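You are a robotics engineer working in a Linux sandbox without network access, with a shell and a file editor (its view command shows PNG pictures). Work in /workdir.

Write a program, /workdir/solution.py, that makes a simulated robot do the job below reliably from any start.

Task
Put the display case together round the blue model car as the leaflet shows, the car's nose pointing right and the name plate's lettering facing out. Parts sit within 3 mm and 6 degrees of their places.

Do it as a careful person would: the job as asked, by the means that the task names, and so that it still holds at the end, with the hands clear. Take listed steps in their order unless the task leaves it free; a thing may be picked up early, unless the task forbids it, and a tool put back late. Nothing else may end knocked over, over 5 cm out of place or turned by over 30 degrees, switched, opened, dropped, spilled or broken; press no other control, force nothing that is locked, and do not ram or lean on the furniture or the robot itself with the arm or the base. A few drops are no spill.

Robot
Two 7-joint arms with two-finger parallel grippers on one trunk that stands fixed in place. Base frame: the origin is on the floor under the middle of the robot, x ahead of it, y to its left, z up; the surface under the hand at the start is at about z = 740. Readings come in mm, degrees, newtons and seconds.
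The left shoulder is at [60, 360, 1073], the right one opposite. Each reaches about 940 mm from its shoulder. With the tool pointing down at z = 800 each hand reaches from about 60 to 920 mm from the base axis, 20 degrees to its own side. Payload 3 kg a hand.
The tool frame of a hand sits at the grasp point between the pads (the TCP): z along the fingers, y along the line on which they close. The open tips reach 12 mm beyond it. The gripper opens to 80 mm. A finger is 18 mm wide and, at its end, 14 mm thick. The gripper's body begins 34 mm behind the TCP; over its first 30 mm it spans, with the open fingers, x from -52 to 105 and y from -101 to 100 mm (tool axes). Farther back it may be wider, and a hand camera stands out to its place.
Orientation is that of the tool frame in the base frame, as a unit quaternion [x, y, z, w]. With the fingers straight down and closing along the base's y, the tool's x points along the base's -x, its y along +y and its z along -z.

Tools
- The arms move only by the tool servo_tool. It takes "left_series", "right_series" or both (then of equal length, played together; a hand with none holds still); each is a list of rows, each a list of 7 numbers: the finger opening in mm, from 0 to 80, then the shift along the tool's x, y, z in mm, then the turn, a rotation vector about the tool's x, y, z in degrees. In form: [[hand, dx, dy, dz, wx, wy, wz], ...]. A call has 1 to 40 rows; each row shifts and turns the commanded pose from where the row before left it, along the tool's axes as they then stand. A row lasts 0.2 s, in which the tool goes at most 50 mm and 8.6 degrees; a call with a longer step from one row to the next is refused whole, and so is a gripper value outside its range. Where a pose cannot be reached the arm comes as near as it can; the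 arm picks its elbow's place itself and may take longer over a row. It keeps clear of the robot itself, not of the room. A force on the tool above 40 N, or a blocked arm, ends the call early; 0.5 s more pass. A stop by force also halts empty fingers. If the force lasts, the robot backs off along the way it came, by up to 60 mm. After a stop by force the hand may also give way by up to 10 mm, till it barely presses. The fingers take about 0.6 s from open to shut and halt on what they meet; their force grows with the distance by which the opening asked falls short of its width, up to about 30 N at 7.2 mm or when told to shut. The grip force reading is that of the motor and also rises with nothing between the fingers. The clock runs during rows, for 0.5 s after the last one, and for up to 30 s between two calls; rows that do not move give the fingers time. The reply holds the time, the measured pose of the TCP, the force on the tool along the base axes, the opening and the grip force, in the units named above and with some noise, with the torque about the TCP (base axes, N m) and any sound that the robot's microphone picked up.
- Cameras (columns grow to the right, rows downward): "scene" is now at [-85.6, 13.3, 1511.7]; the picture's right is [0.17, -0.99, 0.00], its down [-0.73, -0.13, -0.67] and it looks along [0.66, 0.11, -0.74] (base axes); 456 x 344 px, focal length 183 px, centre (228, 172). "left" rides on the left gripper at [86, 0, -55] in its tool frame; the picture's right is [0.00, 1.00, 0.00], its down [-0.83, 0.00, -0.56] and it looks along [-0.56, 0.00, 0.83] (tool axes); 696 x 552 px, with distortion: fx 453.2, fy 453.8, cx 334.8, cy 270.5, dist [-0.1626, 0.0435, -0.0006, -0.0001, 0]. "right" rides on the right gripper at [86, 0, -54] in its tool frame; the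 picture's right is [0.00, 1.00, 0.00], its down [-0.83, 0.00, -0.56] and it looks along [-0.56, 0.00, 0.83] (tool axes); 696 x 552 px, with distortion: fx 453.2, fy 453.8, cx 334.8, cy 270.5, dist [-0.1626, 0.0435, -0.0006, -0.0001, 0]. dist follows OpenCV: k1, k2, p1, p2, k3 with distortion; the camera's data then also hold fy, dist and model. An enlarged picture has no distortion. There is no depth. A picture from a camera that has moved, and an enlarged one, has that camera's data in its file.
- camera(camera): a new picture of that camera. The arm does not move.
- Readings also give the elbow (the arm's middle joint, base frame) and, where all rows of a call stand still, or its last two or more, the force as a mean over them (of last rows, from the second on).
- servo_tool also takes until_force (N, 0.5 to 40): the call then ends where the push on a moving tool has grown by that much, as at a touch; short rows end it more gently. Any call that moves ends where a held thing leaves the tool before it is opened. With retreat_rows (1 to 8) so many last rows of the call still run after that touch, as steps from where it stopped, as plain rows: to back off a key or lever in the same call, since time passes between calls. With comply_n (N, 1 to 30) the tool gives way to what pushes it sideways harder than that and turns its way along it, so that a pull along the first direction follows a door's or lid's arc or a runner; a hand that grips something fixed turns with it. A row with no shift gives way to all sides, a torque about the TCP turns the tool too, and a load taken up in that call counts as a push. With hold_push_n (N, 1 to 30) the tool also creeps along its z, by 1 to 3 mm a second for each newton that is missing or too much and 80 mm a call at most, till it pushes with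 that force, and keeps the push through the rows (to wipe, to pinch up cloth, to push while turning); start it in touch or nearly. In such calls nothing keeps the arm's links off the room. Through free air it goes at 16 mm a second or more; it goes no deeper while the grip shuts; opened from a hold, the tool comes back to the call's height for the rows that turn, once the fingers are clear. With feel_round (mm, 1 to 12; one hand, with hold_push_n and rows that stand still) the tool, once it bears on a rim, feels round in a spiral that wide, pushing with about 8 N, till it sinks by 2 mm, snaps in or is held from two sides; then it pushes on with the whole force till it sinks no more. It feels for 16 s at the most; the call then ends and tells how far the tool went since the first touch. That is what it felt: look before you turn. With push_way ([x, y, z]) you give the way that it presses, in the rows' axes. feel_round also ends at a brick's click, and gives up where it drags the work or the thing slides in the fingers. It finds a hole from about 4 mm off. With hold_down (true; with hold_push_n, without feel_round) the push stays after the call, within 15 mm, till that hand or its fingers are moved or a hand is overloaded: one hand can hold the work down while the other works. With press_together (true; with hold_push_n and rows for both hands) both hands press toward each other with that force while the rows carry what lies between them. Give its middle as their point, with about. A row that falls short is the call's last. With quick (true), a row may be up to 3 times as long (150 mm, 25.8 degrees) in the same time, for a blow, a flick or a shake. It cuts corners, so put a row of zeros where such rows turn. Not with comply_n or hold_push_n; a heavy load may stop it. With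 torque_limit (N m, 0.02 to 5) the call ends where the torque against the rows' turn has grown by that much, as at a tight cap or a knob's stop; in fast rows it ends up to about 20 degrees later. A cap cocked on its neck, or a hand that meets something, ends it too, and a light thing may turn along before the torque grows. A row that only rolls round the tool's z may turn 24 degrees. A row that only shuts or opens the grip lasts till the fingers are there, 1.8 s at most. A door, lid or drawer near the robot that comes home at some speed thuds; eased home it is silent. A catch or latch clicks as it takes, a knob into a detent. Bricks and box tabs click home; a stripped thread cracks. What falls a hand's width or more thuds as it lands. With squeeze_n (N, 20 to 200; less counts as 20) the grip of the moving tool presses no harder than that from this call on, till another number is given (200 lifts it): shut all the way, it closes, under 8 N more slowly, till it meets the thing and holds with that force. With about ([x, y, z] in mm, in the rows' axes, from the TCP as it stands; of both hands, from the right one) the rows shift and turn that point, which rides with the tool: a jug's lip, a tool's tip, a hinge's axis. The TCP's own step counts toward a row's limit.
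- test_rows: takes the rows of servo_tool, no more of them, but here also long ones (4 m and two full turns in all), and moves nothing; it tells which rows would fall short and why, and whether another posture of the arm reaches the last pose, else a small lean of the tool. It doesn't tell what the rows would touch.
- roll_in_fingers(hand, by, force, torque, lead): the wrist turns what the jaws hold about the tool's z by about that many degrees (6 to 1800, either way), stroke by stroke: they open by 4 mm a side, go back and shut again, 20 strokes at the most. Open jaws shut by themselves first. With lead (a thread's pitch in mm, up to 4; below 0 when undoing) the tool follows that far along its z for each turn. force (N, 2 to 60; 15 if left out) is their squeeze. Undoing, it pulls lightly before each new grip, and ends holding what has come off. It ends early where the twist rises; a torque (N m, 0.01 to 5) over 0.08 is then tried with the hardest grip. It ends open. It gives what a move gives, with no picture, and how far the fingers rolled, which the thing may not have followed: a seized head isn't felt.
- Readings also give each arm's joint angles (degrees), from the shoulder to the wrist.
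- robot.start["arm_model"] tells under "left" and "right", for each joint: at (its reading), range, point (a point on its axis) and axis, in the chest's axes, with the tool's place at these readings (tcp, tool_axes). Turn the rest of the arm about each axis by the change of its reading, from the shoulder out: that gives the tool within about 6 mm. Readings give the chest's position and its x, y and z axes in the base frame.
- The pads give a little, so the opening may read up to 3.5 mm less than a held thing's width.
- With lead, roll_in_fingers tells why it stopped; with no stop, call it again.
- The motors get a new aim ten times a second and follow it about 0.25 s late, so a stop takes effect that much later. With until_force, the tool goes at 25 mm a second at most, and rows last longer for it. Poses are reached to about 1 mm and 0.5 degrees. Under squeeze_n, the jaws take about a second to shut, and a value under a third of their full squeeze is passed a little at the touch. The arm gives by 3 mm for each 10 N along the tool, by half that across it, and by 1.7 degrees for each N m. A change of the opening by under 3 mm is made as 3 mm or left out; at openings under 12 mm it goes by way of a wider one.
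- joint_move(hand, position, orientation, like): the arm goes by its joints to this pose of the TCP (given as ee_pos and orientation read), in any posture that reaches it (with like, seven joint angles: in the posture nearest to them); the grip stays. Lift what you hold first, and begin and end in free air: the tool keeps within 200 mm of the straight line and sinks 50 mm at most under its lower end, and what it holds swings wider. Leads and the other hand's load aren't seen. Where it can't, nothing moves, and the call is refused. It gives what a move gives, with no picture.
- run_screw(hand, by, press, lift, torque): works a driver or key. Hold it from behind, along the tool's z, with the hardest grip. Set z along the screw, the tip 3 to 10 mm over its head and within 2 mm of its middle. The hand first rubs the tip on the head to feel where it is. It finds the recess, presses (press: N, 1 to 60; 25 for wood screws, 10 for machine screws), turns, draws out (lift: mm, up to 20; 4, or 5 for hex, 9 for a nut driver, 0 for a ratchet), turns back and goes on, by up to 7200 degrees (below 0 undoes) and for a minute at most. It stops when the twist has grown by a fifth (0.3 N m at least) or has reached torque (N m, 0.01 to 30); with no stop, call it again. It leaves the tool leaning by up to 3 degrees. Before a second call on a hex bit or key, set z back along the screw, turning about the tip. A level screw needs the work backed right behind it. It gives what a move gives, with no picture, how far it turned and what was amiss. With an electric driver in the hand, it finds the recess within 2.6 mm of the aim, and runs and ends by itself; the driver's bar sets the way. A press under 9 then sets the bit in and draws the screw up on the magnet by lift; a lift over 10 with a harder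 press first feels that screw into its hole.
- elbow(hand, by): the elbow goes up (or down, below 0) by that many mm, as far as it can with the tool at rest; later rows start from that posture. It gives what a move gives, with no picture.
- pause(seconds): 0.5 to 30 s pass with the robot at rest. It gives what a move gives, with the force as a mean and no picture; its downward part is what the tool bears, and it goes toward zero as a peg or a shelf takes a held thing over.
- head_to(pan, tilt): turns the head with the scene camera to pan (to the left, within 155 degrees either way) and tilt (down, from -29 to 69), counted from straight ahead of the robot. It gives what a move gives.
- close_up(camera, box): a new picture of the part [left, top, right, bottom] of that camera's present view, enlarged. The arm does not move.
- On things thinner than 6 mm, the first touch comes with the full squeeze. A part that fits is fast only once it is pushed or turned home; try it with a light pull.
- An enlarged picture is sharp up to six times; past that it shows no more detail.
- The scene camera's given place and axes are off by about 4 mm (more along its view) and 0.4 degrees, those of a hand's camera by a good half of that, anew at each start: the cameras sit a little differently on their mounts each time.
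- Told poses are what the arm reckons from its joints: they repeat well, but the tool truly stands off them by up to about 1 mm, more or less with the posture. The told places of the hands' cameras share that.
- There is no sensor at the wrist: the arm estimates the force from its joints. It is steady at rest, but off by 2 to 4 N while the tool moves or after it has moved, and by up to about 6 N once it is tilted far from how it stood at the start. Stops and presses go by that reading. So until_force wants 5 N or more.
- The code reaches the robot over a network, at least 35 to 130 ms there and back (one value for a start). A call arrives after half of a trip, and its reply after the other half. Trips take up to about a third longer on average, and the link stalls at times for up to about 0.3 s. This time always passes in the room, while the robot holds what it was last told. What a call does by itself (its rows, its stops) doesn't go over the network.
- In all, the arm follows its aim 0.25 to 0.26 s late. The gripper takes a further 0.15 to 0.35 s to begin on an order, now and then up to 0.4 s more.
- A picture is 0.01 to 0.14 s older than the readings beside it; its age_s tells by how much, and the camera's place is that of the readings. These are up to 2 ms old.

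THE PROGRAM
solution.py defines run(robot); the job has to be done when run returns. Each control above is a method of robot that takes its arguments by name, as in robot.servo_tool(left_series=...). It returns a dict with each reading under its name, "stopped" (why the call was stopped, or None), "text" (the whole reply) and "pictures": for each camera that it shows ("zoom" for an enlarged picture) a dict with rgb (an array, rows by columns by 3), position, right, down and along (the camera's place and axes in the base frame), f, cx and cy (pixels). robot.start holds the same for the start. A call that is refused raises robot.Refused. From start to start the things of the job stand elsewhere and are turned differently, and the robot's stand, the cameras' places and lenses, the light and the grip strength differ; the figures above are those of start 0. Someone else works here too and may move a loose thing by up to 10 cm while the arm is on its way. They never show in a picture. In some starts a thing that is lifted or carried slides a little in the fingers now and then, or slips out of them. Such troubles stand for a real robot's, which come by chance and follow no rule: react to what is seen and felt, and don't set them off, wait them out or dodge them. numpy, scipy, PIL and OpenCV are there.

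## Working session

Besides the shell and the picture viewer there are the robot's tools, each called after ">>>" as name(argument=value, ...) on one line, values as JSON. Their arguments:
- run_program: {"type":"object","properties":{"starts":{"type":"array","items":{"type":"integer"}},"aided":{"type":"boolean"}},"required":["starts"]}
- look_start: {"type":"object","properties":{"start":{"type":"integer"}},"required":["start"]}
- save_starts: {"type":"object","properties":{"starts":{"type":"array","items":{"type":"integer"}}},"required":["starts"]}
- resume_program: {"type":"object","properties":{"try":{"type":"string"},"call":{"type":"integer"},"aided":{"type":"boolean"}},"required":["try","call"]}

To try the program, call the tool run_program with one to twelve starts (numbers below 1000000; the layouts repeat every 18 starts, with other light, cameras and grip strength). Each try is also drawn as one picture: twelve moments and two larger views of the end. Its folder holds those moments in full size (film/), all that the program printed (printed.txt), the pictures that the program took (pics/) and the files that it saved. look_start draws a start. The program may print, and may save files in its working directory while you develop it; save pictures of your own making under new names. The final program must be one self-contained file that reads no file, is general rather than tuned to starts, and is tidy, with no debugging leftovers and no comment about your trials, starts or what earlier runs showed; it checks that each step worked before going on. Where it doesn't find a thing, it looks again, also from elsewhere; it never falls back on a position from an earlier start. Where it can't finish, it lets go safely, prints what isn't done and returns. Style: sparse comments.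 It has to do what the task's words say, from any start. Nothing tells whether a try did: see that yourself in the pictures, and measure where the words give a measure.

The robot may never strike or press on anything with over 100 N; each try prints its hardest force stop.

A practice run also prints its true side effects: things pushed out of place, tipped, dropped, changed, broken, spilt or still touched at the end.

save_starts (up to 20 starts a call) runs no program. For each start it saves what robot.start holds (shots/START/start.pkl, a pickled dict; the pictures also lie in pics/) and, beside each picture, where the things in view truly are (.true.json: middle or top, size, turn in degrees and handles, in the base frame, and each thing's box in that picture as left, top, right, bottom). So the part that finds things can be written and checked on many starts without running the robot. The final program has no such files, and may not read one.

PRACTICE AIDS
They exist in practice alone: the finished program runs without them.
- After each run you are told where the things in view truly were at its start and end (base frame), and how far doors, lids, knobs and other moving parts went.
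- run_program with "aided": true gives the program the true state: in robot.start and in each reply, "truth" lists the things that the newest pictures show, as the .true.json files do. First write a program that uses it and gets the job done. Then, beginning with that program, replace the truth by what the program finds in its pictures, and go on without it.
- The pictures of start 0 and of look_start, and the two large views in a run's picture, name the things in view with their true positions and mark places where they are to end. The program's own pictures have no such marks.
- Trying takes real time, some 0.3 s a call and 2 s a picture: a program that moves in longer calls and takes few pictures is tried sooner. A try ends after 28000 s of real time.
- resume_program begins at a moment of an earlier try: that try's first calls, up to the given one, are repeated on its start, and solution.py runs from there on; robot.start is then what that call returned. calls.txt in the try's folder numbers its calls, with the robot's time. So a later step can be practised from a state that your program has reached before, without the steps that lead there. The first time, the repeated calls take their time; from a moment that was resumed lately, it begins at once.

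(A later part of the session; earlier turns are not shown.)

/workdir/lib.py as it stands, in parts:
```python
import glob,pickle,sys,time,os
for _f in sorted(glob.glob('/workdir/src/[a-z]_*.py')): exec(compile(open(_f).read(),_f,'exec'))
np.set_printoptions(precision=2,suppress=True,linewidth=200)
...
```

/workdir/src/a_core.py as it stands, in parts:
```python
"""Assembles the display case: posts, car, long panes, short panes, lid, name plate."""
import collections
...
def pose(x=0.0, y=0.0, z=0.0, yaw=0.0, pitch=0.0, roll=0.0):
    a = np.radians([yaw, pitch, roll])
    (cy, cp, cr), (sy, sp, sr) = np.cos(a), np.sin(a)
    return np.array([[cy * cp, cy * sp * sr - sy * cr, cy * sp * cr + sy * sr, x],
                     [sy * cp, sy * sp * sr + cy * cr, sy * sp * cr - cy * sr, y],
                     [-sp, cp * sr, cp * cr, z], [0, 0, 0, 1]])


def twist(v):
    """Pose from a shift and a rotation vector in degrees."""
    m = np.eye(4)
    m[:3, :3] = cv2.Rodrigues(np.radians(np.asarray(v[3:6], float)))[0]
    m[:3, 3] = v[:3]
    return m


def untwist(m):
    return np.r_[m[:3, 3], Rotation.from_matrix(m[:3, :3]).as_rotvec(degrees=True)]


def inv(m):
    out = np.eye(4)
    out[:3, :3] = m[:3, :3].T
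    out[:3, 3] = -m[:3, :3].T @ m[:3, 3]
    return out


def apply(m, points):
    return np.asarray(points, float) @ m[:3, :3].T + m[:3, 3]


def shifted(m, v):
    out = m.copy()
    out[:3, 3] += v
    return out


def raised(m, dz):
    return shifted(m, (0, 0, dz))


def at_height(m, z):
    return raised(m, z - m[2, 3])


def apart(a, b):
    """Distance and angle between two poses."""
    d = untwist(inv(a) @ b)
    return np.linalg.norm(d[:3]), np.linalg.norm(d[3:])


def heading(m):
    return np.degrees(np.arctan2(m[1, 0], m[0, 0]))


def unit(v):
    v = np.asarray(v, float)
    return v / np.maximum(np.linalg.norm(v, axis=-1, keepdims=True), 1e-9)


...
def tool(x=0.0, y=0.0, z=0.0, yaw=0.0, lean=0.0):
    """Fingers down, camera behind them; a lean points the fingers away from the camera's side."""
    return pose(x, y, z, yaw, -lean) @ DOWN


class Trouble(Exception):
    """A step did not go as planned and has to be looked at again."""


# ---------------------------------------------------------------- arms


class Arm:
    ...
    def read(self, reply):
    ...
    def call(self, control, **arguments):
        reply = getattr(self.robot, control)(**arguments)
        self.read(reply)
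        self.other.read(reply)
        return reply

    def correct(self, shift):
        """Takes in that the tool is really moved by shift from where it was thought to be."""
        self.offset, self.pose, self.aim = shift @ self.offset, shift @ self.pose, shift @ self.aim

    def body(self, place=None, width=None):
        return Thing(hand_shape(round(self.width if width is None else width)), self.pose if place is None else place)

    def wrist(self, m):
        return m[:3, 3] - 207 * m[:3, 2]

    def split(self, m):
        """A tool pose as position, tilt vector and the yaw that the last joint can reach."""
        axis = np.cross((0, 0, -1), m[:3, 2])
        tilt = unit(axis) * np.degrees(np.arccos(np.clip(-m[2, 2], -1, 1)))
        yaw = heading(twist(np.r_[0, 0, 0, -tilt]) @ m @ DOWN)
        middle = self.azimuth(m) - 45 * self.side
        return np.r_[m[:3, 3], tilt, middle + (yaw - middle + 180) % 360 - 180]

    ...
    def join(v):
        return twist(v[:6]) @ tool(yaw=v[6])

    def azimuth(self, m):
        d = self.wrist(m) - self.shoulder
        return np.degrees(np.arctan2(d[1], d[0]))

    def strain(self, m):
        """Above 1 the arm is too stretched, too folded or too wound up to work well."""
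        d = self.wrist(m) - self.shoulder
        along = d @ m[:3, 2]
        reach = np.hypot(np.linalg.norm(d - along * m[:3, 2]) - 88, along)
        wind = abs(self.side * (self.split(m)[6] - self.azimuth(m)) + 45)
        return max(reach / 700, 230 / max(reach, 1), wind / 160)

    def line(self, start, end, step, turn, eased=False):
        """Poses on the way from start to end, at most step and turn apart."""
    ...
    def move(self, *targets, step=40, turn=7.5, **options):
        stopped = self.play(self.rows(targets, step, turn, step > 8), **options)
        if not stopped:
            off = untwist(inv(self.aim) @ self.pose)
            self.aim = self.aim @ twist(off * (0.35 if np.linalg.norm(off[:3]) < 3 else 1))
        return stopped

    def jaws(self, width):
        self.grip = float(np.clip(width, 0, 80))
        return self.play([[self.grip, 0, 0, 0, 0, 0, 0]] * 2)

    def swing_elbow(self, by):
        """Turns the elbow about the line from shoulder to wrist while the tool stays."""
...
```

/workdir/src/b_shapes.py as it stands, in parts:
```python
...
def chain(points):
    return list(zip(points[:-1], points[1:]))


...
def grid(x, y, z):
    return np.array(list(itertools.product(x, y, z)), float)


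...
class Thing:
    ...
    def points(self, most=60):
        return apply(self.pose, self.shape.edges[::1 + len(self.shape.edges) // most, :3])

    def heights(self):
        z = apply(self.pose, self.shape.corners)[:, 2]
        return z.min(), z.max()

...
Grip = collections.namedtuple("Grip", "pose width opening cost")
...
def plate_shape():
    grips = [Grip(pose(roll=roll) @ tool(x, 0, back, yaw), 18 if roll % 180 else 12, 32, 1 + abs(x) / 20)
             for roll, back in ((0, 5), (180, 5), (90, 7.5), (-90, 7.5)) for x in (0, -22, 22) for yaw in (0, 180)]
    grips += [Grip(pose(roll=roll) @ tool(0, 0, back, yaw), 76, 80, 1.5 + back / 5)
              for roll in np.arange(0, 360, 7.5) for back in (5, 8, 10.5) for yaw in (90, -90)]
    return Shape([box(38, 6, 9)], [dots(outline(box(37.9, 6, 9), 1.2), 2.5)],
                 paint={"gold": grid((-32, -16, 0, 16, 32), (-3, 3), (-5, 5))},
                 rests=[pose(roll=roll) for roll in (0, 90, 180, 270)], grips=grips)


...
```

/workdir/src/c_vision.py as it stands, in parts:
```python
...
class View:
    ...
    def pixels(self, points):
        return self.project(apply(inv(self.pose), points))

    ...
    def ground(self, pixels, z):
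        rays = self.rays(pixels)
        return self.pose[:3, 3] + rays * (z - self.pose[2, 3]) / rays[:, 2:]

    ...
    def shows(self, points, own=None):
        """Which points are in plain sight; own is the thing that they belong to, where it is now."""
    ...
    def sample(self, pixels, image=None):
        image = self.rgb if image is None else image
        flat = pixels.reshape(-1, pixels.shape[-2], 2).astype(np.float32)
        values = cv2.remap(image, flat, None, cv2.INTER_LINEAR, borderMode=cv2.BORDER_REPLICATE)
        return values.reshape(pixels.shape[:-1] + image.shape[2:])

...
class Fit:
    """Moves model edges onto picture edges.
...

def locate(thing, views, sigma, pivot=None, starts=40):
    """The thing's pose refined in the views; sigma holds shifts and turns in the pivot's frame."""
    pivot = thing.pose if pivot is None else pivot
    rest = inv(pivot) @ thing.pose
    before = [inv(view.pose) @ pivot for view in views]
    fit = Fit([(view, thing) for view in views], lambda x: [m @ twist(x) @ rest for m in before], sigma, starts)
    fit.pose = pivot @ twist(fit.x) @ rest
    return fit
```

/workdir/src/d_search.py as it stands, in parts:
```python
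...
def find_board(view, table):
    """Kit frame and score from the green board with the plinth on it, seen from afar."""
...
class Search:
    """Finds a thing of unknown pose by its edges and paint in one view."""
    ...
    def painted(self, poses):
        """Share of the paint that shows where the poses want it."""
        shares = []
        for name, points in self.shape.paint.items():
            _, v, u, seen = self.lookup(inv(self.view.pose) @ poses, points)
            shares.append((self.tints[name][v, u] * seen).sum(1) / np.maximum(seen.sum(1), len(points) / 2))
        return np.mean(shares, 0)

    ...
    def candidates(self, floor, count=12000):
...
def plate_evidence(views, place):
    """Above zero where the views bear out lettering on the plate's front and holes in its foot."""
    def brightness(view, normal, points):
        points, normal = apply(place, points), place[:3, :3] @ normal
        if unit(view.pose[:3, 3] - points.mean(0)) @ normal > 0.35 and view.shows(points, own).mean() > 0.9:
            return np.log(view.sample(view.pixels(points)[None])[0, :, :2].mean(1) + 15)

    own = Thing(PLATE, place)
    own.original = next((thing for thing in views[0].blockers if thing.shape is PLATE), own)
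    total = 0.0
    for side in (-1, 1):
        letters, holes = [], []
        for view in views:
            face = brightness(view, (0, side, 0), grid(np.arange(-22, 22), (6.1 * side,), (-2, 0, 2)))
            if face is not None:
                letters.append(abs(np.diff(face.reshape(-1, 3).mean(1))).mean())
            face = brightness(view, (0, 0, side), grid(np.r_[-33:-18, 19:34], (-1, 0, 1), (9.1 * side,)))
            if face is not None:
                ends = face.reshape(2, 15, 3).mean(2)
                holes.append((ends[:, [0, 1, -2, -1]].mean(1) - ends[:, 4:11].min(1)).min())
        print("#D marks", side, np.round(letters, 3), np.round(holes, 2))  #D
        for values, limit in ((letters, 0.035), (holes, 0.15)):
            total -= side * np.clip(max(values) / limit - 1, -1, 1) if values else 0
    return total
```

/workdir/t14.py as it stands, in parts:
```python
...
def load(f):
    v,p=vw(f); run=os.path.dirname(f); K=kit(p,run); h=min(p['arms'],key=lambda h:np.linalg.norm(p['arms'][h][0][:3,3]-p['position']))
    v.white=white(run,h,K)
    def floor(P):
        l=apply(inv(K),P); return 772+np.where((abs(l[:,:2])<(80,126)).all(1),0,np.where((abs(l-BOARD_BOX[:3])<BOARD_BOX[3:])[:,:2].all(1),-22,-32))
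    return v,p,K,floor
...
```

```bash
cd /workdir; python3 - <<'EOF'
s=open('src/d_search.py').read()
s=s.replace("((letters, 0.035), (holes, 0.15))","((letters, 0.07), (holes, 0.18))")
open('src/d_search.py','w').write(s)
s=open('src/c_vision.py').read()
i=s.index("def locate(")
s=s[:i]+'''def locate(thing, views, sigma, pivot=None, starts=20, slack=1.2):
    """The thing's pose refined in the views.

    sigma holds shifts and turns in the pivot's frame; earlier views may be off from the last by slack.
    """
    pivot = thing.pose if pivot is None else pivot
    rest = inv(pivot) @ thing.pose
    before = [inv(view.pose) @ pivot for view in views]

    def vary(x):
        place = twist(x) @ rest
        return [shifted(m @ place, off) for m, off in zip(before, np.r_[x[6:], 0, 0, 0].reshape(-1, 3))]

    fit = Fit([(view, thing) for view in views], vary, np.r_[sigma, [slack] * (3 * len(views) - 3)], starts)
    fit.pose = pivot @ twist(fit.x) @ rest
    return fit
'''
open('src/c_vision.py','w').write(s)
EOF
cat > src/e_cell.py <<'EOF'


# ---------------------------------------------------------------- the work place


class Part(Thing):
    """goal and home are in the kit frame; entry is how far it sinks into its seat."""

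    def __init__(self, name, shape, goal, entry, home):
        super().__init__(shape, None)
        self.name, self.goal, self.entry, self.home = name, goal, entry, home
        self.last, self.seated, self.doubts = None, False, 0

    def lose(self):
        self.last, self.pose, self.seated = self.last if self.pose is None else self.pose, None, False


class Cell:
    """What is known of the bench, and safe ways for the hands over it."""

    def __init__(self, robot):
        self.robot = robot
        self.arms = left, right = Arm(robot, "left"), Arm(robot, "right")
        left.other, right.other = right, left
        self.kit, self.plinth, self.fixed, self.parts, self.barred = None, None, [], [], []

    def lay_out(self, kit):
        self.kit, self.plinth = kit, Thing(PLINTH, kit)
        self.bench, self.holders = Thing(BENCH, kit), Thing(HOLDERS, kit)
        self.fixed = [self.bench, self.holders, Thing(STUDS, kit), Thing(ROOM, kit),
                      Thing(LEAFLET, kit @ pose(223, 0, TABLE, pitch=26.6))]

    def floor(self, points):
        boxes = BENCH.boxes
        over = (abs(apply(inv(self.kit), points)[:, None, :2] - boxes[:, :2]) < boxes[:, 3:5]).all(2)
        return self.kit[2, 3] + np.where(over, boxes[:, 2] + boxes[:, 5], TABLE).max(1)

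    def things(self, *without):
        return self.fixed + [part for part in self.parts if part.pose is not None and part not in without]

    def room(self, arm, place, width=None, without=None):
        """Least clearance of the hand, and of what it carries, at that place."""
        movers = [arm.body(place, width)] + ([arm.load.at(place @ arm.held)] if arm.load and not without else [])
        return min(mover.gap(thing) for mover in movers for thing in self.things(arm.load, without))

    def crowded(self, arm, place):
        other = arm.other
        mine, theirs = (np.linspace(a.shoulder, a.wrist(m), 15)[:, :2] for a, m in ((arm, place), (other, other.pose)))
        return np.linalg.norm(mine[:, None] - theirs, axis=2).min() < 215 or arm.body(place).gap(other.body()) < 35

    def allowed(self, arm, place):
        return arm.strain(place) < 0.97 and not any(
            a is arm and np.all(np.array(apart(place, m)) < (25, 6)) for a, m in self.barred)

    def go(self, arm, *targets, **options):
        """Moves and tells whether the hand touched something on the way."""
        stopped = arm.move(*targets, **options)
        if arm.load and (stopped and "left the tool" in stopped or arm.width < arm.hold_width - 6 or arm.width < 1):
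            part, arm.load = arm.load, None
            part.lose()
            raise Trouble(f"the {part.name} slipped from the fingers")
        if stopped and "until_force" not in options:
            raise Trouble(f"the {arm.name} arm was stopped: {stopped}")
        return bool(stopped)

    def route(self, arm, target):
        """The lowest way to the target that keeps clear of everything."""
        width = None if arm.load else max(arm.width, arm.grip)

        def clear(a, b, need):
            return all(self.room(arm, m, width) > need for m in arm.line(a, b, 20, 10))

        start = arm.aim
        if clear(start, target, 20):
            return [target]
        for z in max(start[2, 3], target[2, 3]) + np.arange(0, 300, 20):
            up, over = at_height(start, z), at_height(target, z)
            if self.room(arm, up, width) > 20 and clear(up, over, 20):
                if clear(start, up, min(2, self.room(arm, start, width) - 1)) and clear(over, target, 0):
                    return [m for m, before in ((up, start), (over, up), (target, over)) if max(apart(m, before)) > 0.3]
        self.barred.append((arm, target))
        raise Trouble(f"no clear way for the {arm.name} hand")

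    def travel(self, arm, target):
        arm.correct(inv(arm.offset))
        legs = chain([arm.aim] + self.route(arm, target))
        if not arm.other.load and any(self.crowded(arm, m) for a, b in legs for m in arm.line(a, b, 50, 30)):
            self.park(arm.other, avoid=False)
        self.follow(arm, legs)
        if np.any(np.array(apart(arm.pose, target)) > (6, 3)):
            self.barred.append((arm, target))
            raise Trouble(f"the {arm.name} arm fell short")

    def follow(self, arm, legs):
        """Near the side wall the right arm goes in stages and keeps its elbow in."""
        wall = self.kit[1, 3] + WALL
        if arm.side > 0 or wall < -640:
            self.go(arm, *(b for _, b in legs))
            return
        for a, b in legs:
            for stage in arm.line(a, b, 260, 70):
                if arm.elbow[1] < wall + 175 and arm.joints[2] < 10 and self.room(arm, arm.aim) > 19:
                    arm.swing_elbow(30 - arm.joints[2])
                self.go(arm, stage)

    def park(self, arm, avoid=True):
        target = tool(430, self.kit[1, 3] + 20 + 410 * arm.side, self.kit[2, 3] + 250)
        if avoid:
            self.travel(arm, target)
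        else:
            self.follow(arm, chain([arm.aim] + self.route(arm, target)))

    def look(self, arm):
        view = View(arm.call("camera", camera=arm.name)["pictures"][arm.name], arm.mount)
        view.pose, view.white = arm.offset @ view.pose, arm.white
        view.hands, view.blockers = [a.body() for a in self.arms], [self.plinth, self.holders] + self.parts
        keep(self, arm, view)  #D
        return view

    def anchored(self, arm):
        """A look that also sets the arm's reckoning right by the plinth and its posts."""
        view = self.look(arm)
        marks = [self.plinth] + [part for part in self.parts if part.seated and part.shape is POST]
        pivot = pose(*view.ground([view.centre], self.kit[2, 3])[0])
        near, rests = inv(view.pose) @ pivot, [inv(pivot) @ mark.pose for mark in marks]
        fit = Fit([(view, mark) for mark in marks], lambda x: [near @ twist(x) @ rest for rest in rests],
                  (1.8, 1.8, 1.5, 0.25, 0.25, 0.4), 15)
        view.sure = fit.count > 25 and fit.match > 0.4
        log("anchor", arm.name, fit.count, fit.match, fit.x, fit.spread)  #D
        if view.sure:
            shift = pivot @ inv(twist(fit.x)) @ inv(pivot)
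            view.pose = shift @ view.pose
            arm.correct(shift)
        return view

    def visit(self, points, distance, arms=None, unlike=()):
        """Takes a hand to where it sees the points well, from another side than the given views."""
        middle, options = points.mean(0), []
        _, sizes, axes = np.linalg.svd((points - middle)[:, :2], full_matrices=False)
        for arm, yaw, lean, far in itertools.product(arms or self.arms, range(0, 360, 30), (0, 20), (1, 1.35)):
            place = pose(*middle, yaw, -lean) @ tool(86 - 0.56 * far * distance, 0, 0.83 * far * distance - 55)
            if not self.allowed(arm, place) or arm.other.load and self.crowded(arm, place):
                continue
            eye = copy.copy(arm.eye)
            eye.pose, eye.blockers = place @ arm.camera, [self.plinth] + [p for p in self.parts if p.shape is CAR]
            eye.blockers = [thing for thing in eye.blockers if thing.pose is not None and apart(thing.pose, pose(*middle))[0] > 40]
            eye.hands = [arm.body(place)] + [arm.other.body()] * bool(arm.other.load)
            way = unit(eye.pose[:2, 2])
            score = (eye.shows(points).mean() - 0.4 * (far - 1) - lean / 400 + 0.4 * (1 - sizes[1] / sizes[0]) * abs(way @ axes[1])
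                     - 0.3 * sum(max(0, way @ unit(view.pose[:2, 2])) ** 2 for view in unlike)
                     - max(0, arm.strain(place) - 0.8) - apart(arm.aim, place)[0] / 3000
                     - abs(arm.split(place)[6] - arm.split(arm.aim)[6]) / 1500)
            options.append((score, arm, place))
        for _, arm, place in sorted(options, key=lambda option: -option[0]):
            if self.room(arm, place) > 30:
                self.travel(arm, place)
                return arm
        raise Trouble("no place to look from")
EOF
cat > src/f_find.py <<'EOF'


# ---------------------------------------------------------------- finding things


class Scout(Cell):
    def survey(self):
        """Finds the kit from afar, then sets up both hand cameras on it."""
        reply = self.robot.start
        table = 740
        for pan, tilt in ((0, 50), (30, 45), (-30, 45), (0, 35), (None, None)):
            score, kit = find_board(View(reply["pictures"]["scene"]), table)
            if score > 0.4:
                break
            if pan is None:
                raise Trouble("the project board was not found")
            self.robot.head_to(pan=pan, tilt=tilt)
            reply = self.robot.camera(camera="scene")
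        self.lay_out(kit)
        for arm in self.arms:
            self.set_up(arm)
        for arm in self.arms:
            self.measure_plinth(arm)

    def set_up(self, arm):
        """Finds how the camera sits on the hand from the fingers that it sees."""
        arm.mount, arm.white = np.eye(4), np.ones(3, np.float32)
        arm.eye = View(self.robot.start["pictures"][arm.name])
        arm.camera = inv(arm.pose) @ arm.eye.told

    def measure_plinth(self, arm):
        arm.grip = 80.0
        self.travel(arm, self.kit @ tool(-45, 60 * arm.side, 175, -20 * arm.side))
        for place in (self.kit @ tool(-60, 0, 220), self.kit @ tool(-40, 40 * arm.side, 150, -45 * arm.side), None):
            view = self.look(arm)
            pads = Thing(PADS, arm.pose)
            bare = copy.copy(view)
            bare.hands = bare.blockers = []
            first = copy.copy(arm.eye)
            first.pose = view.told
            fingers = Fit([(first, pads), (bare, pads)], lambda x: [inv(twist(x)) @ inv(view.told) @ arm.pose] * 2,
                          (2, 2, 4, 0.1, 0.1, 0.15))
            view.pose = view.told @ twist(fingers.x)
            fit = locate(self.plinth, [view], (12, 10, 3, 0.1, 0.1, 2), starts=80)
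            log("plinth", arm.name, fingers.matches, fingers.x, fit.match, fit.x)  #D
            if fingers.match > 0.45 and fit.match > 0.45:
                break
            if place is None:
                raise Trouble("the plinth was not found")
            self.travel(arm, place)
        arm.mount = twist(fingers.x)
        arm.camera = inv(arm.pose) @ view.pose
        felt = apply(fit.pose, grid(np.linspace(-5, 25, 6), np.linspace(-90, 90, 30), (0,)))
        colour = np.median(view.sample(view.pixels(felt)[None])[0], 0)
        arm.white = colour / colour[1]
        share = 1 if arm is self.arms[0] else 0.5
        self.lay_out(self.kit @ pose(*fit.x[:3] * share, fit.x[5] * share))

    def laid_flat(self, part, place, view):
        """The ways in which the part can lie level on the bench so that it shows at about that place."""
        for rest in part.shape.rests:
            up = place[:3, :3] @ rest[2, :3]
            up = up if up[2] > 0 or len(part.shape.turns) == 1 and part.shape is not PLATE else -up
            ups = [up] + ([place[:3, :3] @ pose(yaw=90)[:3, :3] @ rest[2, :3]] if part.shape is POST else [])
            for up in ups:
                up = up if up[2] > 0 or part.shape in (CAR, LID) else -up
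                tilt = np.degrees(np.arccos(np.clip(up[2], -1, 1)))
                if tilt < (90 if part.shape is PLATE else 46):
                    level = twist(np.r_[0, 0, 0, unit(np.cross(up, (0, 0, 1))) * tilt]) @ place
                    level[:3, 3] = 0
                    z = self.floor(place[None, :3, 3])[0] - part.at(level).heights()[0]
                    yield shifted(level, view.ground(view.pixels(place[None, :3, 3]), z)[0])

    def recognise(self, part, views, guesses=()):
        """The pose that fits the views best and is possible at all, or None."""
        search = Search(views[-1], part.shape)
        best = (0.0, None)
        for guess in list(guesses) + search.candidates(self.floor):
            free = locate(part.at(guess), views, (4, 4, 4, 3, 3, 3), starts=10)
            fits = [(free, 0.0)] + [(locate(part.at(flat), views, (3, 3, 0.8, 0.1, 0.1, 3), pose(*flat[:3, 3]), 10), 0.06)
                                    for flat in self.laid_flat(part, free.pose, views[-1])]
            for fit, bonus in fits:
                paint = search.painted(fit.pose[None])[0]
                gaps = [part.at(fit.pose).gap(thing) for thing in self.things(part) if thing is not self.holders]
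                score = fit.match + 0.3 * paint + bonus
                if fit.count > 25 and fit.matches[-1] > 0.4 and paint > 0.2 and -6 < min(gaps) < 8 and score > best[0]:
                    best = (score, fit.pose)
                    note = (fit.matches, paint, bonus, min(gaps))  #D
        log("recognise", part.name, *((note, untwist(inv(self.kit) @ best[1])) if best[0] else ()))  #D
        return best[1] if best[0] > 0.6 else None

    def find(self, part):
        """Looks where the part was last, then over the whole bench; a second look confirms it."""
        last = apply(inv(self.kit), part.last[:3, 3]) if part.last is not None else part.home[:3, 3]
        tiles = sorted(grid((-110, 70), np.arange(-500, 501, 200), (0,)), key=lambda p: np.linalg.norm(p - last))
        earlier = []
        for i, (x, y, _) in enumerate([last, last] + tiles + tiles):
            area = apply(self.kit, grid(x + np.linspace(-110, 110, 5), y + np.linspace(-110, 110, 5), (BOARD,)))
            try:
                views = [self.anchored(self.visit(area, 340, unlike=earlier[-1:] if i == 1 or i > 13 else ()))]
            except Trouble:
                continue
            earlier += views
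            place = self.recognise(part, views)
            if place is None:
                continue
            for _ in range(3):
                arm = self.visit(part.at(place).points(), max(190, 2 * part.shape.radius), unlike=views)
                views.append(self.anchored(arm))
                place = self.recognise(part, views[-2:], [place])
                if place is None:
                    break
                if part.shape is PLATE:
                    ways = [place @ turn for turn in LONG_PANE.turns]
                    evidence = np.array([plate_evidence(views[1:], way) for way in ways])
                    place = ways[evidence.argmax()]
                    if np.diff(np.sort(evidence))[-1] < 1:
                        continue
                part.pose = place
                return
        raise Failure(f"the {part.name} was not found")
EOF
cat > src/g_build.py <<'EOF'


# ---------------------------------------------------------------- handling

Hold = collections.namedtuple("Hold", "cost arm grip place")


class Builder(Scout):
    def effort(self, arm, part, place, grip):
        """How awkward it is for the arm to have this grip on the part at that place."""
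        at = place @ grip.pose
        way = [at, at @ pose(z=-25), at @ pose(z=-55), raised(at, part.entry + 15)]
        if at[2, 2] > 0.05 or not all(self.allowed(arm, m) for m in way):
            return np.inf
        room = np.inf
        for m in way:
            room = min(room, self.room(arm, m, grip.opening, part))
            if room < 0.5:
                return np.inf
        return 12 * max(0, max(map(arm.strain, way)) - 0.85) + 4 / (room + 1) + abs(arm.split(at)[6] - arm.azimuth(at)) / 400

    def site(self, part, place):
        """For an arm and the number of a grip, the easiest hold on the part at that place."""
        @functools.lru_cache(None)
        def hold(arm, number):
            grip = part.shape.grips[number]
            return min((Hold(self.effort(arm, part, place @ turn, grip), arm, grip, place @ turn)
                        for turn in part.shape.turns), key=lambda h: h.cost)
        return hold

    def link(self, part, start, end):
        """The cheapest hold at the start that also serves at the end, or None."""
        best, least = None, np.inf
        for (number, grip), arm in itertools.product(enumerate(part.shape.grips), self.arms):
            if grip.cost < least and grip.cost + start(arm, number).cost < least:
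                cost = grip.cost + start(arm, number).cost + end(arm, number).cost
                if cost < least:
                    best, least = start(arm, number), cost
        return best

    def spots(self, part):
        """Free places on the bench for setting the part down, the near and well turned first."""
        goal, found = self.kit @ part.goal, []
        places = grid((-160, -60, 0, 60), np.arange(-480, 481, 40), (0,))
        for rest in part.shape.rests if part.shape is PLATE else part.shape.rests[:1]:
            for (x, y, _), yaw in itertools.product(places, range(0, 360, 30)):
                place = self.kit @ pose(x, y, 0, yaw) @ rest
                turn = min(np.degrees(np.arccos(np.clip((np.trace((place @ t)[:3, :3].T @ goal[:3, :3]) - 1) / 2, -1, 1)))
                           for t in part.shape.turns[:4])
                found.append((np.linalg.norm(place[:2, 3] - part.pose[:2, 3]) + 2 * turn, place))
        for _, place in sorted(found, key=lambda pair: pair[0]):
            rim = apply(place, part.shape.corners)
            rim += 8 * unit((rim - place[:3, 3]) * (1, 1, 0))
            floor = self.floor(rim)
            place = raised(place, floor[0] - part.at(place).heights()[0])
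            lifted = part.at(raised(place, 3))
            if (np.ptp(floor) == 0 and floor[0] < self.kit[2, 3] and apply(inv(self.kit), rim)[:, 0].min() > -205
                    and self.plinth.gap(lifted) > 25 and all(lifted.gap(t) > 18 for t in self.things(part, self.bench)[1:])):
                yield place

    def plan(self, part, goal, onward):
        """A hold on the part and where to take it: the goal, else a spot from which it can go on."""
        start = self.site(part, part.pose)
        hold = goal is not None and self.link(part, start, self.site(part, goal))
        if hold:
            return hold, None
        for spot in itertools.islice(self.spots(part), 400):
            hold = self.link(part, start, self.site(part, spot))
            if hold and onward(spot):
                return hold, spot
        raise Failure(f"no way to take hold of the {part.name}")

    def pick(self, part, hold):
        arm, grip = hold.arm, hold.grip
        part.pose, arm.grip = hold.place, 80.0
        self.travel(arm, part.pose @ grip.pose @ pose(z=-60))
        views = []
        for back, sigma in ((24, (3, 3, 2, 1.5, 1.5, 2)), (0, (1.5, 1.5, 1.5, 1, 1, 1))):
            views.append(self.look(arm) if views else self.anchored(arm))
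            fit = locate(part, views, sigma, pose(*part.pose[:3, 3]), slack=0.3)
            log("pick", part.name, arm.name, fit.count, fit.matches, fit.x[:6], fit.spread[:6])  #D
            if fit.matches[-1] < 0.42 or np.any(np.array(apart(fit.pose, hold.place)) > (8, 7)):
                part.lose()
                self.go(arm, raised(arm.aim, 40))
                raise Trouble(f"the {part.name} is not where it was")
            part.pose, arm.grip = fit.pose, grip.opening if not back else min(80, grip.opening + 14)
            target = part.pose @ grip.pose @ pose(z=-back)
            if back:
                self.go(arm, target, step=15)
        near = target @ pose(z=-20)
        if self.go(arm, near, near, near, target, step=4, until_force=8):
            if apart(arm.pose, target)[0] > 4:
                self.go(arm, arm.aim @ pose(z=-50), step=15)
                for other in self.parts:
                    if other is part or other.shape in (CAR, LID, PLATE) and not other.seated:
                        other.lose()
                raise Trouble(f"the fingers met something at the {part.name}")
            self.go(arm, raised(arm.pose, 0.7))
        arm.jaws(0)
        log("grip", arm.width, untwist(inv(target) @ arm.pose))  #D
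        if abs(arm.width + 0.7 - grip.width) > (1.6 if grip.width < 6 else 4.5):
            self.let_go(arm, grip.opening)
            part.lose()
            raise Trouble(f"the grip on the {part.name} failed")
        arm.load, arm.held, arm.hold, arm.hold_width = part, inv(grip.pose), grip, arm.width
        part.seated = False
        self.go(arm, raised(arm.aim, 30 + part.entry * (self.misfit(part) < 8)), step=10)

    def let_go(self, arm, opening):
        arm.load = None
        arm.jaws(opening)
        self.go(arm, arm.aim @ pose(z=-50), step=15)

    def misfit(self, part):
        """How far the part is from its place, in mm; two degrees count as one mm."""
        goal = self.kit @ part.goal
        return min(np.max(np.array(apart(part.pose @ turn, goal)) / (1, 2)) for turn in part.shape.turns)

    def inspect(self, arm, helper):
        """Measures how the part sits in the fingers."""
        part = arm.load
        views = [self.anchored(a) for a in (helper, arm) if a]
        part.pose = arm.pose @ arm.held
        for sigma in ((1.5, 0.4, 1.5, 0.7, 1.5, 0.7), (5, 0.6, 5, 1.5, 7, 1.5)):
            fit = locate(part, views, sigma, arm.pose, slack=0.3 if all(view.sure for view in views) else 1.5)
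            log("inspect", part.name, fit.count, fit.matches, fit.x[:6], fit.spread[:6])  #D
        if fit.match < 0.3:
            return False
        part.pose, arm.held = fit.pose, inv(arm.pose) @ fit.pose
        return True

    def put(self, arm, spot):
        """Sets the held part into its place, or down on the spot."""
        part = arm.load
        place, entry = (self.kit @ part.goal, part.entry) if spot is None else (spot, 4)
        grip = arm.hold._replace(pose=inv(arm.held))
        cost, place = min(((self.effort(arm, part, place @ turn, grip), place @ turn) for turn in part.shape.turns),
                          key=lambda pair: pair[0])
        if cost == np.inf:
            raise Failure(f"the {part.name} cannot be set down as it is held")
        self.travel(arm, raised(place, entry + 14) @ inv(arm.held))
        helper = None
        if spot is None and (part.doubts or part.shape in (LONG_PANE, SHORT_PANE, PLATE)):
            helper = self.visit(part.points(), max(230, 2.4 * part.shape.radius), [arm.other])
        for _ in range(3):
            before = arm.held
            self.inspect(arm, helper)
            self.go(arm, raised(place, entry + 5) @ inv(arm.held), step=5, turn=3, until_force=10)
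            if np.all(np.array(apart(before, arm.held)) < (2.5, 2.5)):
                break
        for _ in range(3):
            off = apply(part.pose, part.shape.corners) - apply(raised(place, entry + 5), part.shape.corners)
            log("hover", np.abs(off).max(0))  #D
            if abs(off[:, :2]).max() < 0.7:
                break
            self.go(arm, raised(place, entry + 5) @ inv(arm.held))
        touched = self.go(arm, raised(place, -7) @ inv(arm.held), step=3, until_force=8)
        short = part.pose[2, 3] - place[2, 3]
        log("down", touched, short, untwist(inv(place) @ part.pose), arm.force)  #D
        if short > 3 + 3 * (spot is not None) or not touched:
            part.doubts += 1
            self.go(arm, raised(arm.aim, entry + 14 - short), step=8)
            raise Trouble(f"the {part.name} did not go home")
        self.let_go(arm, grip.opening)
        arm.jaws(80)
        fit = locate(part.at(place), [self.anchored(arm)], (2, 2, 1.5, 1.5, 1.5, 1.5), pose(*place[:3, 3]))
        part.pose = fit.pose
        log("check", fit.count, fit.match, fit.x, self.misfit(part))  #D
        if fit.match < 0.42:
            part.lose()
        elif self.misfit(part) < 2.2:
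            part.pose, part.seated = place, True

    def install(self, part):
        goal, spot = self.kit @ part.goal, None
        for _ in range(24):
            try:
                arm = next((arm for arm in self.arms if arm.load is part), None)
                if part.pose is None:
                    self.find(part)
                    part.seated = self.misfit(part) < 2.5
                elif arm:
                    self.put(arm, spot)
                else:
                    hold, spot = self.plan(part, goal, lambda spot: self.link(part, self.site(part, spot), self.site(part, goal)))
                    log("plan", part.name, hold.arm.name, hold.cost, hold.grip.cost, hold.arm.split(hold.place @ hold.grip.pose), spot is not None and untwist(inv(self.kit) @ spot))  #D
                    self.pick(part, hold)
                if part.seated:
                    return
            except Trouble as trouble:
                print(trouble)
        raise Failure(f"the {part.name} could not be put in its place")

    def lay_ready(self, plate):
        """Moves the name plate to where a hand will still get at it beside the finished case."""
        def onward(place):
            finished = copy.copy(self)
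            finished.parts = [part.at(self.kit @ part.goal) for part in self.parts if part is not plate]
            return finished.link(plate, finished.site(plate, place), finished.site(plate, self.kit @ plate.goal))

        spot = None
        for _ in range(12):
            try:
                arm = next((arm for arm in self.arms if arm.load is plate), None)
                if plate.pose is None:
                    self.find(plate)
                elif arm:
                    self.put(arm, spot)
                elif onward(plate.pose):
                    return
                else:
                    hold, spot = self.plan(plate, None, onward)
                    log("plan", plate.name, hold.arm.name, hold.cost, hold.grip.cost, hold.arm.split(hold.place @ hold.grip.pose), spot is not None and untwist(inv(self.kit) @ spot))  #D
                    self.pick(plate, hold)
            except Trouble as trouble:
                print(trouble)


def kit_parts():
    """The parts in the order of the leaflet."""
    posts = [Part("corner post", POST, pose(x, y, 25.5), 18, pose(158, home, 21.5))
             for x, y, home in ((64, 110, 90), (-44, 110, 40), (64, -110, -60), (-44, -110, -10))]
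    car = Part("car", CAR, pose(10, -0.6, 24, -90), 7, pose(40, -340))
    long_panes = [Part("long pane", LONG_PANE, pose(x, 0, 34, 90), 69, pose(33, y, 12)) for x, y in ((64, -175), (-44, -215))]
    short_panes = [Part("short pane", SHORT_PANE, pose(10, y, 34), 69, pose(145, home, 12)) for y, home in ((-110, 145), (110, 185))]
    lid = Part("lid", LID, pose(10, 0, 77.5, 90), 9, pose(30, 330))
    plate = Part("name plate", PLATE, pose(-68, 0, 9, -90), 8, pose(-30, 190))
    return posts + [car] + long_panes + short_panes + [lid, plate]


def run(robot):
    cell = Builder(robot)
    cell.parts = kit_parts()
    try:
        cell.survey()
        for part in cell.parts:
            if part.shape in (POST, LONG_PANE, SHORT_PANE):
                part.pose = cell.kit @ part.home
        for part in cell.parts:
            if part.pose is None:
                cell.find(part)
        cell.lay_ready(cell.parts[-1])
        for part in cell.parts:
            cell.install(part)
        for arm in cell.arms:
            cell.park(arm)
    except (Trouble, Failure) as reason:
        print("Stopped:", reason)
        print("Not done:", ", ".join(part.name for part in cell.parts if not part.seated))
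EOF
python3 - <<'EOF'
s=open('/workdir/src/a_core.py').read()
s=s.replace('''    """A step did not go as planned and has to be looked at again."""
''','''    """A step did not go as planned and has to be looked at again."""


class Failure(Exception):
    """The job cannot go on."""
''')
open('/workdir/src/a_core.py','w').write(s)
EOF
cat > src/z_dev.py <<'EOF'


import pickle, time
np.set_printoptions(precision=2, suppress=True, linewidth=250)
_dev = {"n": 0, "t": 0, "truth": None}


def log(*a):
    def f(v):
        if isinstance(v, (float, np.floating)): return "%.2f" % v
        if isinstance(v, tuple): return "(" + " ".join(map(f, v)) + ")"
        return " ".join(str(v).split())
    with open("log.txt", "a") as o: o.write("%4.0f #%d " % (_dev["t"], _dev["n"]) + " ".join(map(f, a)) + "\n")


def keep(cell, arm, view):
    _dev["n"] += 1
    d = dict(_dev["pic"], arm=arm.name, mount=arm.mount, offset=arm.offset, white=arm.white, kit=cell.kit, truth=_dev["truth"],
             arms={a.name: (a.pose, a.width) for a in cell.arms}, held=arm.held, load=arm.load and cell.parts.index(arm.load),
             parts=[(p.pose, p.seated) for p in cell.parts])
    d["rgb"] = cv2.imencode(".png", np.asarray(d["rgb"]))[1]
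    pickle.dump(d, open("v%03d.pkl" % _dev["n"], "wb"))


_call = Arm.call


def _logged(self, control, **arguments):
    r = _call(self, control, **arguments)
    _dev["t"] = r["time"]
    if control == "camera": _dev["pic"], _dev["truth"] = r["pictures"][self.name], r.get("truth")
    extra = [l[:200] for l in r["text"].split("\n") if control != "camera" and not l.startswith(("left_", "right_", "time", "chest", "head", "left joints", "right joints", "stopped", "stops so far", "hardest press"))]
    if extra or r["stopped"] and "as much as was asked" not in r["stopped"] or control == "joint_move":
        log("!!", control, self.name, r["stopped"], extra, self.pose[:3, 3], self.joints)
    if self.side < 0: _dev["elbow"] = min(_dev.get("elbow", 0), self.elbow[1])
    return r


Arm.call = _logged
_print = print


def print(*a):
    log("PRINT", *a)
    if not str(a[0]).startswith("#D"): _print(*a)


_run = run


def run(robot):
    try:
        _run(robot)
    finally:
        log("END elbow", _dev.get("elbow"), "cpu", time.process_time())
EOF
sed -i 's/\[a-z\]_\*\.py/[a-y]_*.py/' lib.py; cat >> lib.py <<'EOF'
def log(*a): print(*a)
EOF
cat > build.sh <<'EOF'
#!/bin/bash
# build.sh dev | final
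cd /workdir
if [ "$1" = final ]; then cat src/[a-y]_*.py | grep -v '#D$' > solution.py; else cat src/[a-z]_*.py > solution.py; fi
python3 -m py_compile solution.py && wc -l solution.py
EOF
chmod +x build.sh; ./build.sh dev; python3 -m pyflakes solution.py 2>&1 | head
```

```text
1313 solution.py
python3.13: No module named pyflakes
```

```bash
cd /workdir; cat > t18.py <<'EOF'
from lib import *
import json
class R: pass
def cell_of(n):
    r=R(); r.start=pickle.load(open(f'shots/{n}/start.pkl','rb')); c=Builder(r); c.parts=kit_parts()
    d=json.load(open(glob.glob(f'shots/{n}/pics/*scene.true.json')[0])); d=d if isinstance(d,list) else d['things']
    g=lambda s:[t for t in d if s in t['name']][0]
    c.lay_out(pose(*g('plinth')['centre'][:2],772))
    for p in c.parts:
        if p.shape in (POST,LONG_PANE,SHORT_PANE): p.pose=c.kit@p.home
        else:
            t=g({'car':'model car','lid':'lid'}.get(p.name,p.name)); p.pose=pose(*t['centre'],t['yaw'],0,-90 if t['tilt']>45 else 0)
            if 0<t['tilt']<45: p.pose=twist([*t['centre'],t['tilt']*(1 if p.shape is CAR else -1),0,0])@pose(yaw=t['yaw'])
    return c
def show(c,p,hold,spot):
    v=hold.arm.split(hold.place@hold.grip.pose); lean=np.linalg.norm(v[3:6])
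    return f"{hold.arm.name[0].upper()}{v[6]:.0f}"+(f"/{lean:.0f}" if lean>1 else '')+('e' if hold.grip.width==76 else '')+(' via(%.0f,%.0f,%.0f)'%(*(spot[:2,3]-c.kit[:2,3]),heading(spot)) if spot is not None else '')
if __name__=='__main__':
  for n in map(int,sys.argv[1:]):
    c=cell_of(n); t0=time.time(); out=[]; plate=c.parts[-1]
    def onward(place):
        f=copy.copy(c); f.parts=[p.at(c.kit@p.goal) for p in c.parts if p is not plate]
        return f.link(plate,f.site(plate,place),f.site(plate,c.kit@plate.goal))
    try:
        if not onward(plate.pose):
            h,s=c.plan(plate,None,onward); out.append('pre '+show(c,plate,h,s)); plate.pose=s
        for p in c.parts:
            G=c.kit@p.goal
            while True:
                h,s=c.plan(p,G,lambda s:c.link(p,c.site(p,s),c.site(p,G))); out.append(show(c,p,h,s)); p.pose=G if s is None else s
                if s is None: break
    except Failure as e: out.append(str(e))
    print(n,c.kit[:2,3],'%.0fs'%(time.time()-t0),' | '.join(out),flush=True)
EOF
(timeout 500 python3 t18.py 0 1 2 3 4 5 6 7 8 > tmp/a.txt 2>&1 &  timeout 500 python3 t18.py 9 10 11 12 13 14 15 16 17 > tmp/b.txt 2>&1; wait); cat tmp/a.txt tmp/b.txt
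```

```text
0 [507. 115.] 3s pre L90/15e via(-160,160,-90) | L-90 | L-90 | L-90 | L0 | R180 | L-0 | R0/8 | L0 | L0 | L-48 | R0/30e
1 [457. 115.] 3s pre L-182 via(-60,200,-90) | L-90 | L-90 | L-90 | L0 | R47/5 | R0 | R0/8 | L0 | L0 | L20 | R0/30e
2 [657. 115.] 3s pre L81e via(-160,160,-90) | L-90/15 | L0/30 | L0/30 | L0/22 | R67/13 | L0/15 | R0/15 | L0/8 | L0/22 | L80 | L0/30e
3 [607.  15.] 3s pre L0 via(-60,200,-90) | L-90 | L-90/8 | R90/8 | L0/22 | R80/5 | R0/8 | R0/8 | L0/15 | L0/8 | L71/4 | L0/30e
4 [607. -35.] 3s pre L-19 via(-60,200,-90) | L-90/8 | L-90/22 | R90 | R0/22 | R94/5 | R0 | R0/8 | L0/22 | L0/15 | L75/4 | L0/30e
5 [657. 115.] 3s pre L0 via(-160,160,-90) | L-90/15 | L0/30 | L0/30 | L0/22 | R-54/5 | L0/15 | R0/15 | L0/8 | L0/22 | L13/4 | L0/30e
6 [507.  15.] 2s L-90 | L-90 | R90 | L0/8 | R180 | R0 | R0/8 | L0 | L0 | L-77/4 | L-92/30e
7 [457. 115.] 3s pre L0 via(-60,200,-90) | L-90 | L-90 | L-90 | L0 | L47/5 | R0 | R0/8 | L0 | L0 | L54/4 | R0/30e
8 [557.  15.] 3s pre L0 via(-160,160,-90) | L-90 | L-90 | R90 | L0/22 | R83/5 | R0 | R0/8 | L0 | L0 | L83/4 | R0/30e
9 [457.  15.] 2s L-90 | L-90 | R90 | R0 | R-66/5 | R0 | R0/8 | L0 | L0 | L-85/5 | R128/30e
10 [607.  65.] 3s pre L-25 via(-60,200,-90) | L-90 | L-90 | L-90/22 | L0/22 | R180 | R0/8 | R0/8 | L0/8 | L0/8 | L84 | L0/30e
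11 [557. 115.] 2s L-90 | L-90 | L-90 | L0/8 | R-24/10 | L0 | R0/8 | L0 | L0 | L-39 | L-103/30e
12 [557.  15.] 2s L-90 | L-90 | R90 | L0/22 | R34 | R0 | R0/8 | L0 | L0 | L-81/6 | L-86/30e
13 [607.  65.] 2s L-90 | L-90 | L-90/22 | L0/22 | R15/9 | R0/8 | R0/8 | L0/8 | L0/8 | L92 | L81/23e
14 [657. 115.] 3s pre L0 via(-160,160,-90) | L-90/8 | L0/30 | L0/30 | L0/22 | R67/5 via(60,-480,-90) | R90/8 | L0/15 | R0/15 | L0/8 | L0/22 | L-84 | L-0/30e
15 [657.  65.] 3s pre L-6 via(-160,160,-90) | L0/22 | L0/30 | R0/30 | L0/22 | R180 | R0/15 | R0/8 | L0/22 | L0/22 | L-87 | L0/30e
16 [507. 115.] 33s no way to take hold of the name plate
17 [557. 115.] 2s pre L0 via(-60,200,-90) | L-90 | L-90 | L-90 | L0/8 | R25 | L0 | R0/8 | L0 | L0 | L-60 | L0/30e
```

```bash
cd /workdir; cat > t19.py <<'EOF'
from t18 import *
c=cell_of(16); p=c.parts[-1]; G=c.kit@p.goal
for q in c.parts[:-1]: q.pose=c.kit@q.goal
for g in p.shape.grips:
    if g.width==76 and abs(np.linalg.norm(g.pose[:3,3])-10.5)<.1:
        a,b=p.pose@g.pose,G@g.pose
        if a[2,2]<-.3 and b[2,2]<0.05:
            print(c.arms[0].split(a)[3:],c.arms[0].split(b)[3:],[round(x,2) for arm in c.arms for x in (arm.strain(a),arm.strain(b))],round(c.room(c.arms[0],a,80,p),1),round(c.room(c.arms[0],b,80,p),1))
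EOF
python3 t19.py
```

```text
[  -5.88  -67.24   -0.   -185.  ] [  0.  -22.5   0.    0. ] [np.float64(0.94), np.float64(0.72), np.float64(0.82), np.float64(0.69)] -21.2 1.1
[ -5.88 -67.24  -0.    -5.  ] [   0.   -22.5    0.  -180. ] [np.float64(0.94), np.float64(0.72), np.float64(0.82), np.float64(0.69)] -10.7 3.2
[  -5.23  -59.77   -0.   -185.  ] [  0. -30.   0.   0.] [np.float64(0.94), np.float64(0.74), np.float64(0.81), np.float64(0.68)] -11.8 3.2
[ -5.23 -59.77  -0.    -5.  ] [   0.  -30.    0. -180.] [np.float64(0.94), np.float64(0.74), np.float64(0.81), np.float64(0.68)] -6.1 3.2
[  -4.58  -52.3    -0.   -185.  ] [  0.  -37.5   0.    0. ] [np.float64(0.93), np.float64(0.75), np.float64(0.81), np.float64(0.67)] -2.1 2.3
[ -4.58 -52.3   -0.    -5.  ] [   0.   -37.5    0.  -180. ] [np.float64(0.93), np.float64(0.75), np.float64(0.81), np.float64(0.67)] -2.1 2.3
[  -3.92  -44.83   -0.   -185.  ] [  0. -45.   0.   0.] [np.float64(0.92), np.float64(0.75), np.float64(0.8), np.float64(0.69)] -1.4 1.6
[ -3.92 -44.83  -0.    -5.  ] [   0.  -45.    0. -180.] [np.float64(0.92), np.float64(0.75), np.float64(0.8), np.float64(0.67)] -1.4 1.6
[  -3.27  -37.36   -0.   -185.  ] [  0.  -52.5   0.   -0. ] [np.float64(0.93), np.float64(0.76), np.float64(0.8), np.float64(0.7)] -0.7 -11.9
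[ -3.27 -37.36  -0.    -5.  ] [   0.   -52.5    0.  -180. ] [np.float64(0.93), np.float64(0.76), np.float64(0.8), np.float64(0.67)] -0.7 0.9
[  -2.61  -29.89   -0.   -185.  ] [  0. -60.   0.   0.] [np.float64(0.94), np.float64(0.75), np.float64(0.8), np.float64(0.71)] 0.2 -26.0
[ -2.61 -29.89  -0.    -5.  ] [   0.  -60.    0. -180.] [np.float64(0.94), np.float64(0.75), np.float64(0.8), np.float64(0.67)] 0.2 0.5
[  -1.96  -22.41   -0.   -185.  ] [  0.  -67.5   0.    0. ] [np.float64(0.93), np.float64(0.75), np.float64(0.81), np.float64(0.72)] -8.2 -39.0
[ -1.96 -22.41  -0.    -5.  ] [   0.   -67.5    0.  -180. ] [np.float64(0.93), np.float64(0.75), np.float64(0.81), np.float64(0.67)] 1.2 0.1
[  -1.31  -14.94   -0.   -185.  ] [  0. -75.   0.   0.] [np.float64(0.91), np.float64(0.73), np.float64(0.82), np.float64(0.72)] -20.7 -32.2
[ -1.31 -14.94  -0.    -5.  ] [   0.  -75.    0. -180.] [np.float64(0.91), np.float64(0.73), np.float64(0.82), np.float64(0.68)] 2.2 -0.1
[  -0.65   -7.47   -0.   -185.  ] [  0.  -82.5   0.    0. ] [np.float64(0.86), np.float64(0.71), np.float64(0.83), np.float64(0.73)] -18.7 -28.9
[-0.65 -7.47 -0.   -5.  ] [   0.   -82.5    0.  -180. ] [np.float64(0.86), np.float64(0.71), np.float64(0.83), np.float64(0.69)] 3.2 -3.4
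[   0.    0.    0. -185.] [  0. -90.   0.   0.] [np.float64(0.81), np.float64(0.69), np.float64(0.84), np.float64(0.73)] -12.4 -39.0
[-0. -0. -0. -5.] [   0.  -90.    0. -180.] [np.float64(0.81), np.float64(0.69), np.float64(0.84), np.float64(0.71)] 3.3 -11.0
```

```bash
cd /workdir; python3 - <<'EOF'
s=open('src/b_shapes.py').read()
s=s.replace('''    grips += [Grip(pose(roll=roll) @ tool(0, 0, back, yaw), 76, 80, 1.5 + back / 5)
              for roll in np.arange(0, 360, 7.5) for back in (5, 8, 10.5) for yaw in (90, -90)]
''','''    grips += [Grip(pose(z=up, roll=roll) @ tool(0, 0, back, yaw), 76, 80, 1.5 + (back + up) / 5)
              for roll in np.arange(0, 360, 7.5) for back, up in ((5, 0), (10.5, 0), (7.5, 3), (10, 3)) for yaw in (90, -90)]
''')
open('src/b_shapes.py','w').write(s)
EOF
python3 t18.py 16 0; ./build.sh dev
```

```text
16 [507. 115.] 2s L-90 | L-90 | L-90 | L0 | R85/5 | L-0 | R0/8 | L0 | L0 | L80/4 | R-5/15e
0 [507. 115.] 3s pre L90/15e via(-160,160,-90) | L-90 | L-90 | L-90 | L0 | R180 | L-0 | R0/8 | L0 | L0 | L-48 | R0/30e
1313 solution.py
```

>>> run_program(starts=[0], aided=true)

```text
start 0: the program crashed; ended at 2 s after 2 calls; force stops 0; side effects: none; picture: runs/016_start0/film.png
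truly, at the start (base frame, mm): slotted corner post middle [665.0, 205.0, 793.0], turned -90.0 degrees; slotted corner post middle [665.0, 155.0, 793.0], turned -90.0 degrees; slotted corner post middle [665.0, 105.0, 793.0], turned -90.0 degrees; slotted corner post middle [665.0, 55.0, 793.0], turned -90.0 degrees; blue model car middle [541.0, -185.0, 774.0], turned 0.0 degrees; long clear pane middle [540.0, -60.0, 784.0], turned 0.0 degrees; long clear pane middle [540.0, -100.0, 784.0], turned 0.0 degrees; short clear pane middle [652.0, 300.0, 784.0], turned 0.0 degrees; short clear pane middle [652.0, 260.0, 784.0], turned 0.0 degrees; clear case lid middle [553.0, 445.0, 766.0], turned -138.0 degrees; name plate middle [490.0, 283.0, 759.0], turned 0.0 degrees; case plinth middle [507.0, 115.0, 765.0], turned -90.0 degrees; display case project board middle [560.0, 105.0, 754.0], turned -90.0 degrees
truly, at the end (base frame, mm): slotted corner post middle [665.0, 205.0, 793.0], turned -90.0 degrees; slotted corner post middle [665.0, 155.0, 793.0], turned -90.0 degrees; slotted corner post middle [665.0, 105.0, 793.0], turned -90.0 degrees; slotted corner post middle [665.0, 55.0, 793.0], turned -90.0 degrees; blue model car middle [541.0, -185.0, 774.0], turned 0.0 degrees; long clear pane middle [540.0, -60.0, 784.0], turned 0.0 degrees; long clear pane middle [540.0, -100.0, 784.0], turned 0.0 degrees; short clear pane middle [652.0, 300.0, 784.0], turned 0.0 degrees; short clear pane middle [652.0, 260.0, 784.0], turned 0.0 degrees; clear case lid middle [553.0, 445.0, 766.0], turned -138.0 degrees; name plate middle [490.0, 283.0, 759.0], turned 0.0 degrees; case plinth middle [507.0, 115.0, 765.0], turned -90.0 degrees; display case project board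 middle [560.0, 105.0, 754.0], turned -90.0 degrees; display case leaflet middle [864.0, 160.0, 873.0], turned -81.0 degrees
Traceback (most recent call last):
  File "solution.py", line 1311, in run
    _run(robot)
    ~~~~^^^^^^^
  File "solution.py", line 1244, in run
    cell.survey()
    ~~~~~~~~~~~^^
  File "solution.py", line 911, in survey
    self.measure_plinth(arm)
    ~~~~~~~~~~~~~~~~~~~^^^^^
  File "solution.py", line 923, in measure_plinth
    view = self.look(arm)
  File "solution.py", line 844, in look
    view = View(arm.call("camera", camera=arm.name)["pictures"][arm.name], arm.mount)
                ~~~~~~~~^^^^^^^^^^^^^^^^^^^^^^^^^^^
  File "solution.py", line 1287, in _logged
    r = _call(self, control, **arguments)
  File "solution.py", line 117, in call
    self.read(reply)
    ~~~~~~~~~^^^^^^^
  File "solution.py", line 106, in read
    told = pose(*reply[self.name + "_ee_pos"])
                 ~~~~~^^^^^^^^^^^^^^^^^^^^^^^
KeyError: 'left_ee_pos'
```

```bash
cd /workdir; python3 - <<'EOF'
s=open('src/a_core.py').read()
s=s.replace('''        self.read(reply)
        self.other.read(reply)
''','''        for arm in (self, self.other):
            if arm.name + "_ee_pos" in reply:
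                arm.read(reply)
''')
open('src/a_core.py','w').write(s)
EOF
./build.sh dev
```

```text
1314 solution.py
```

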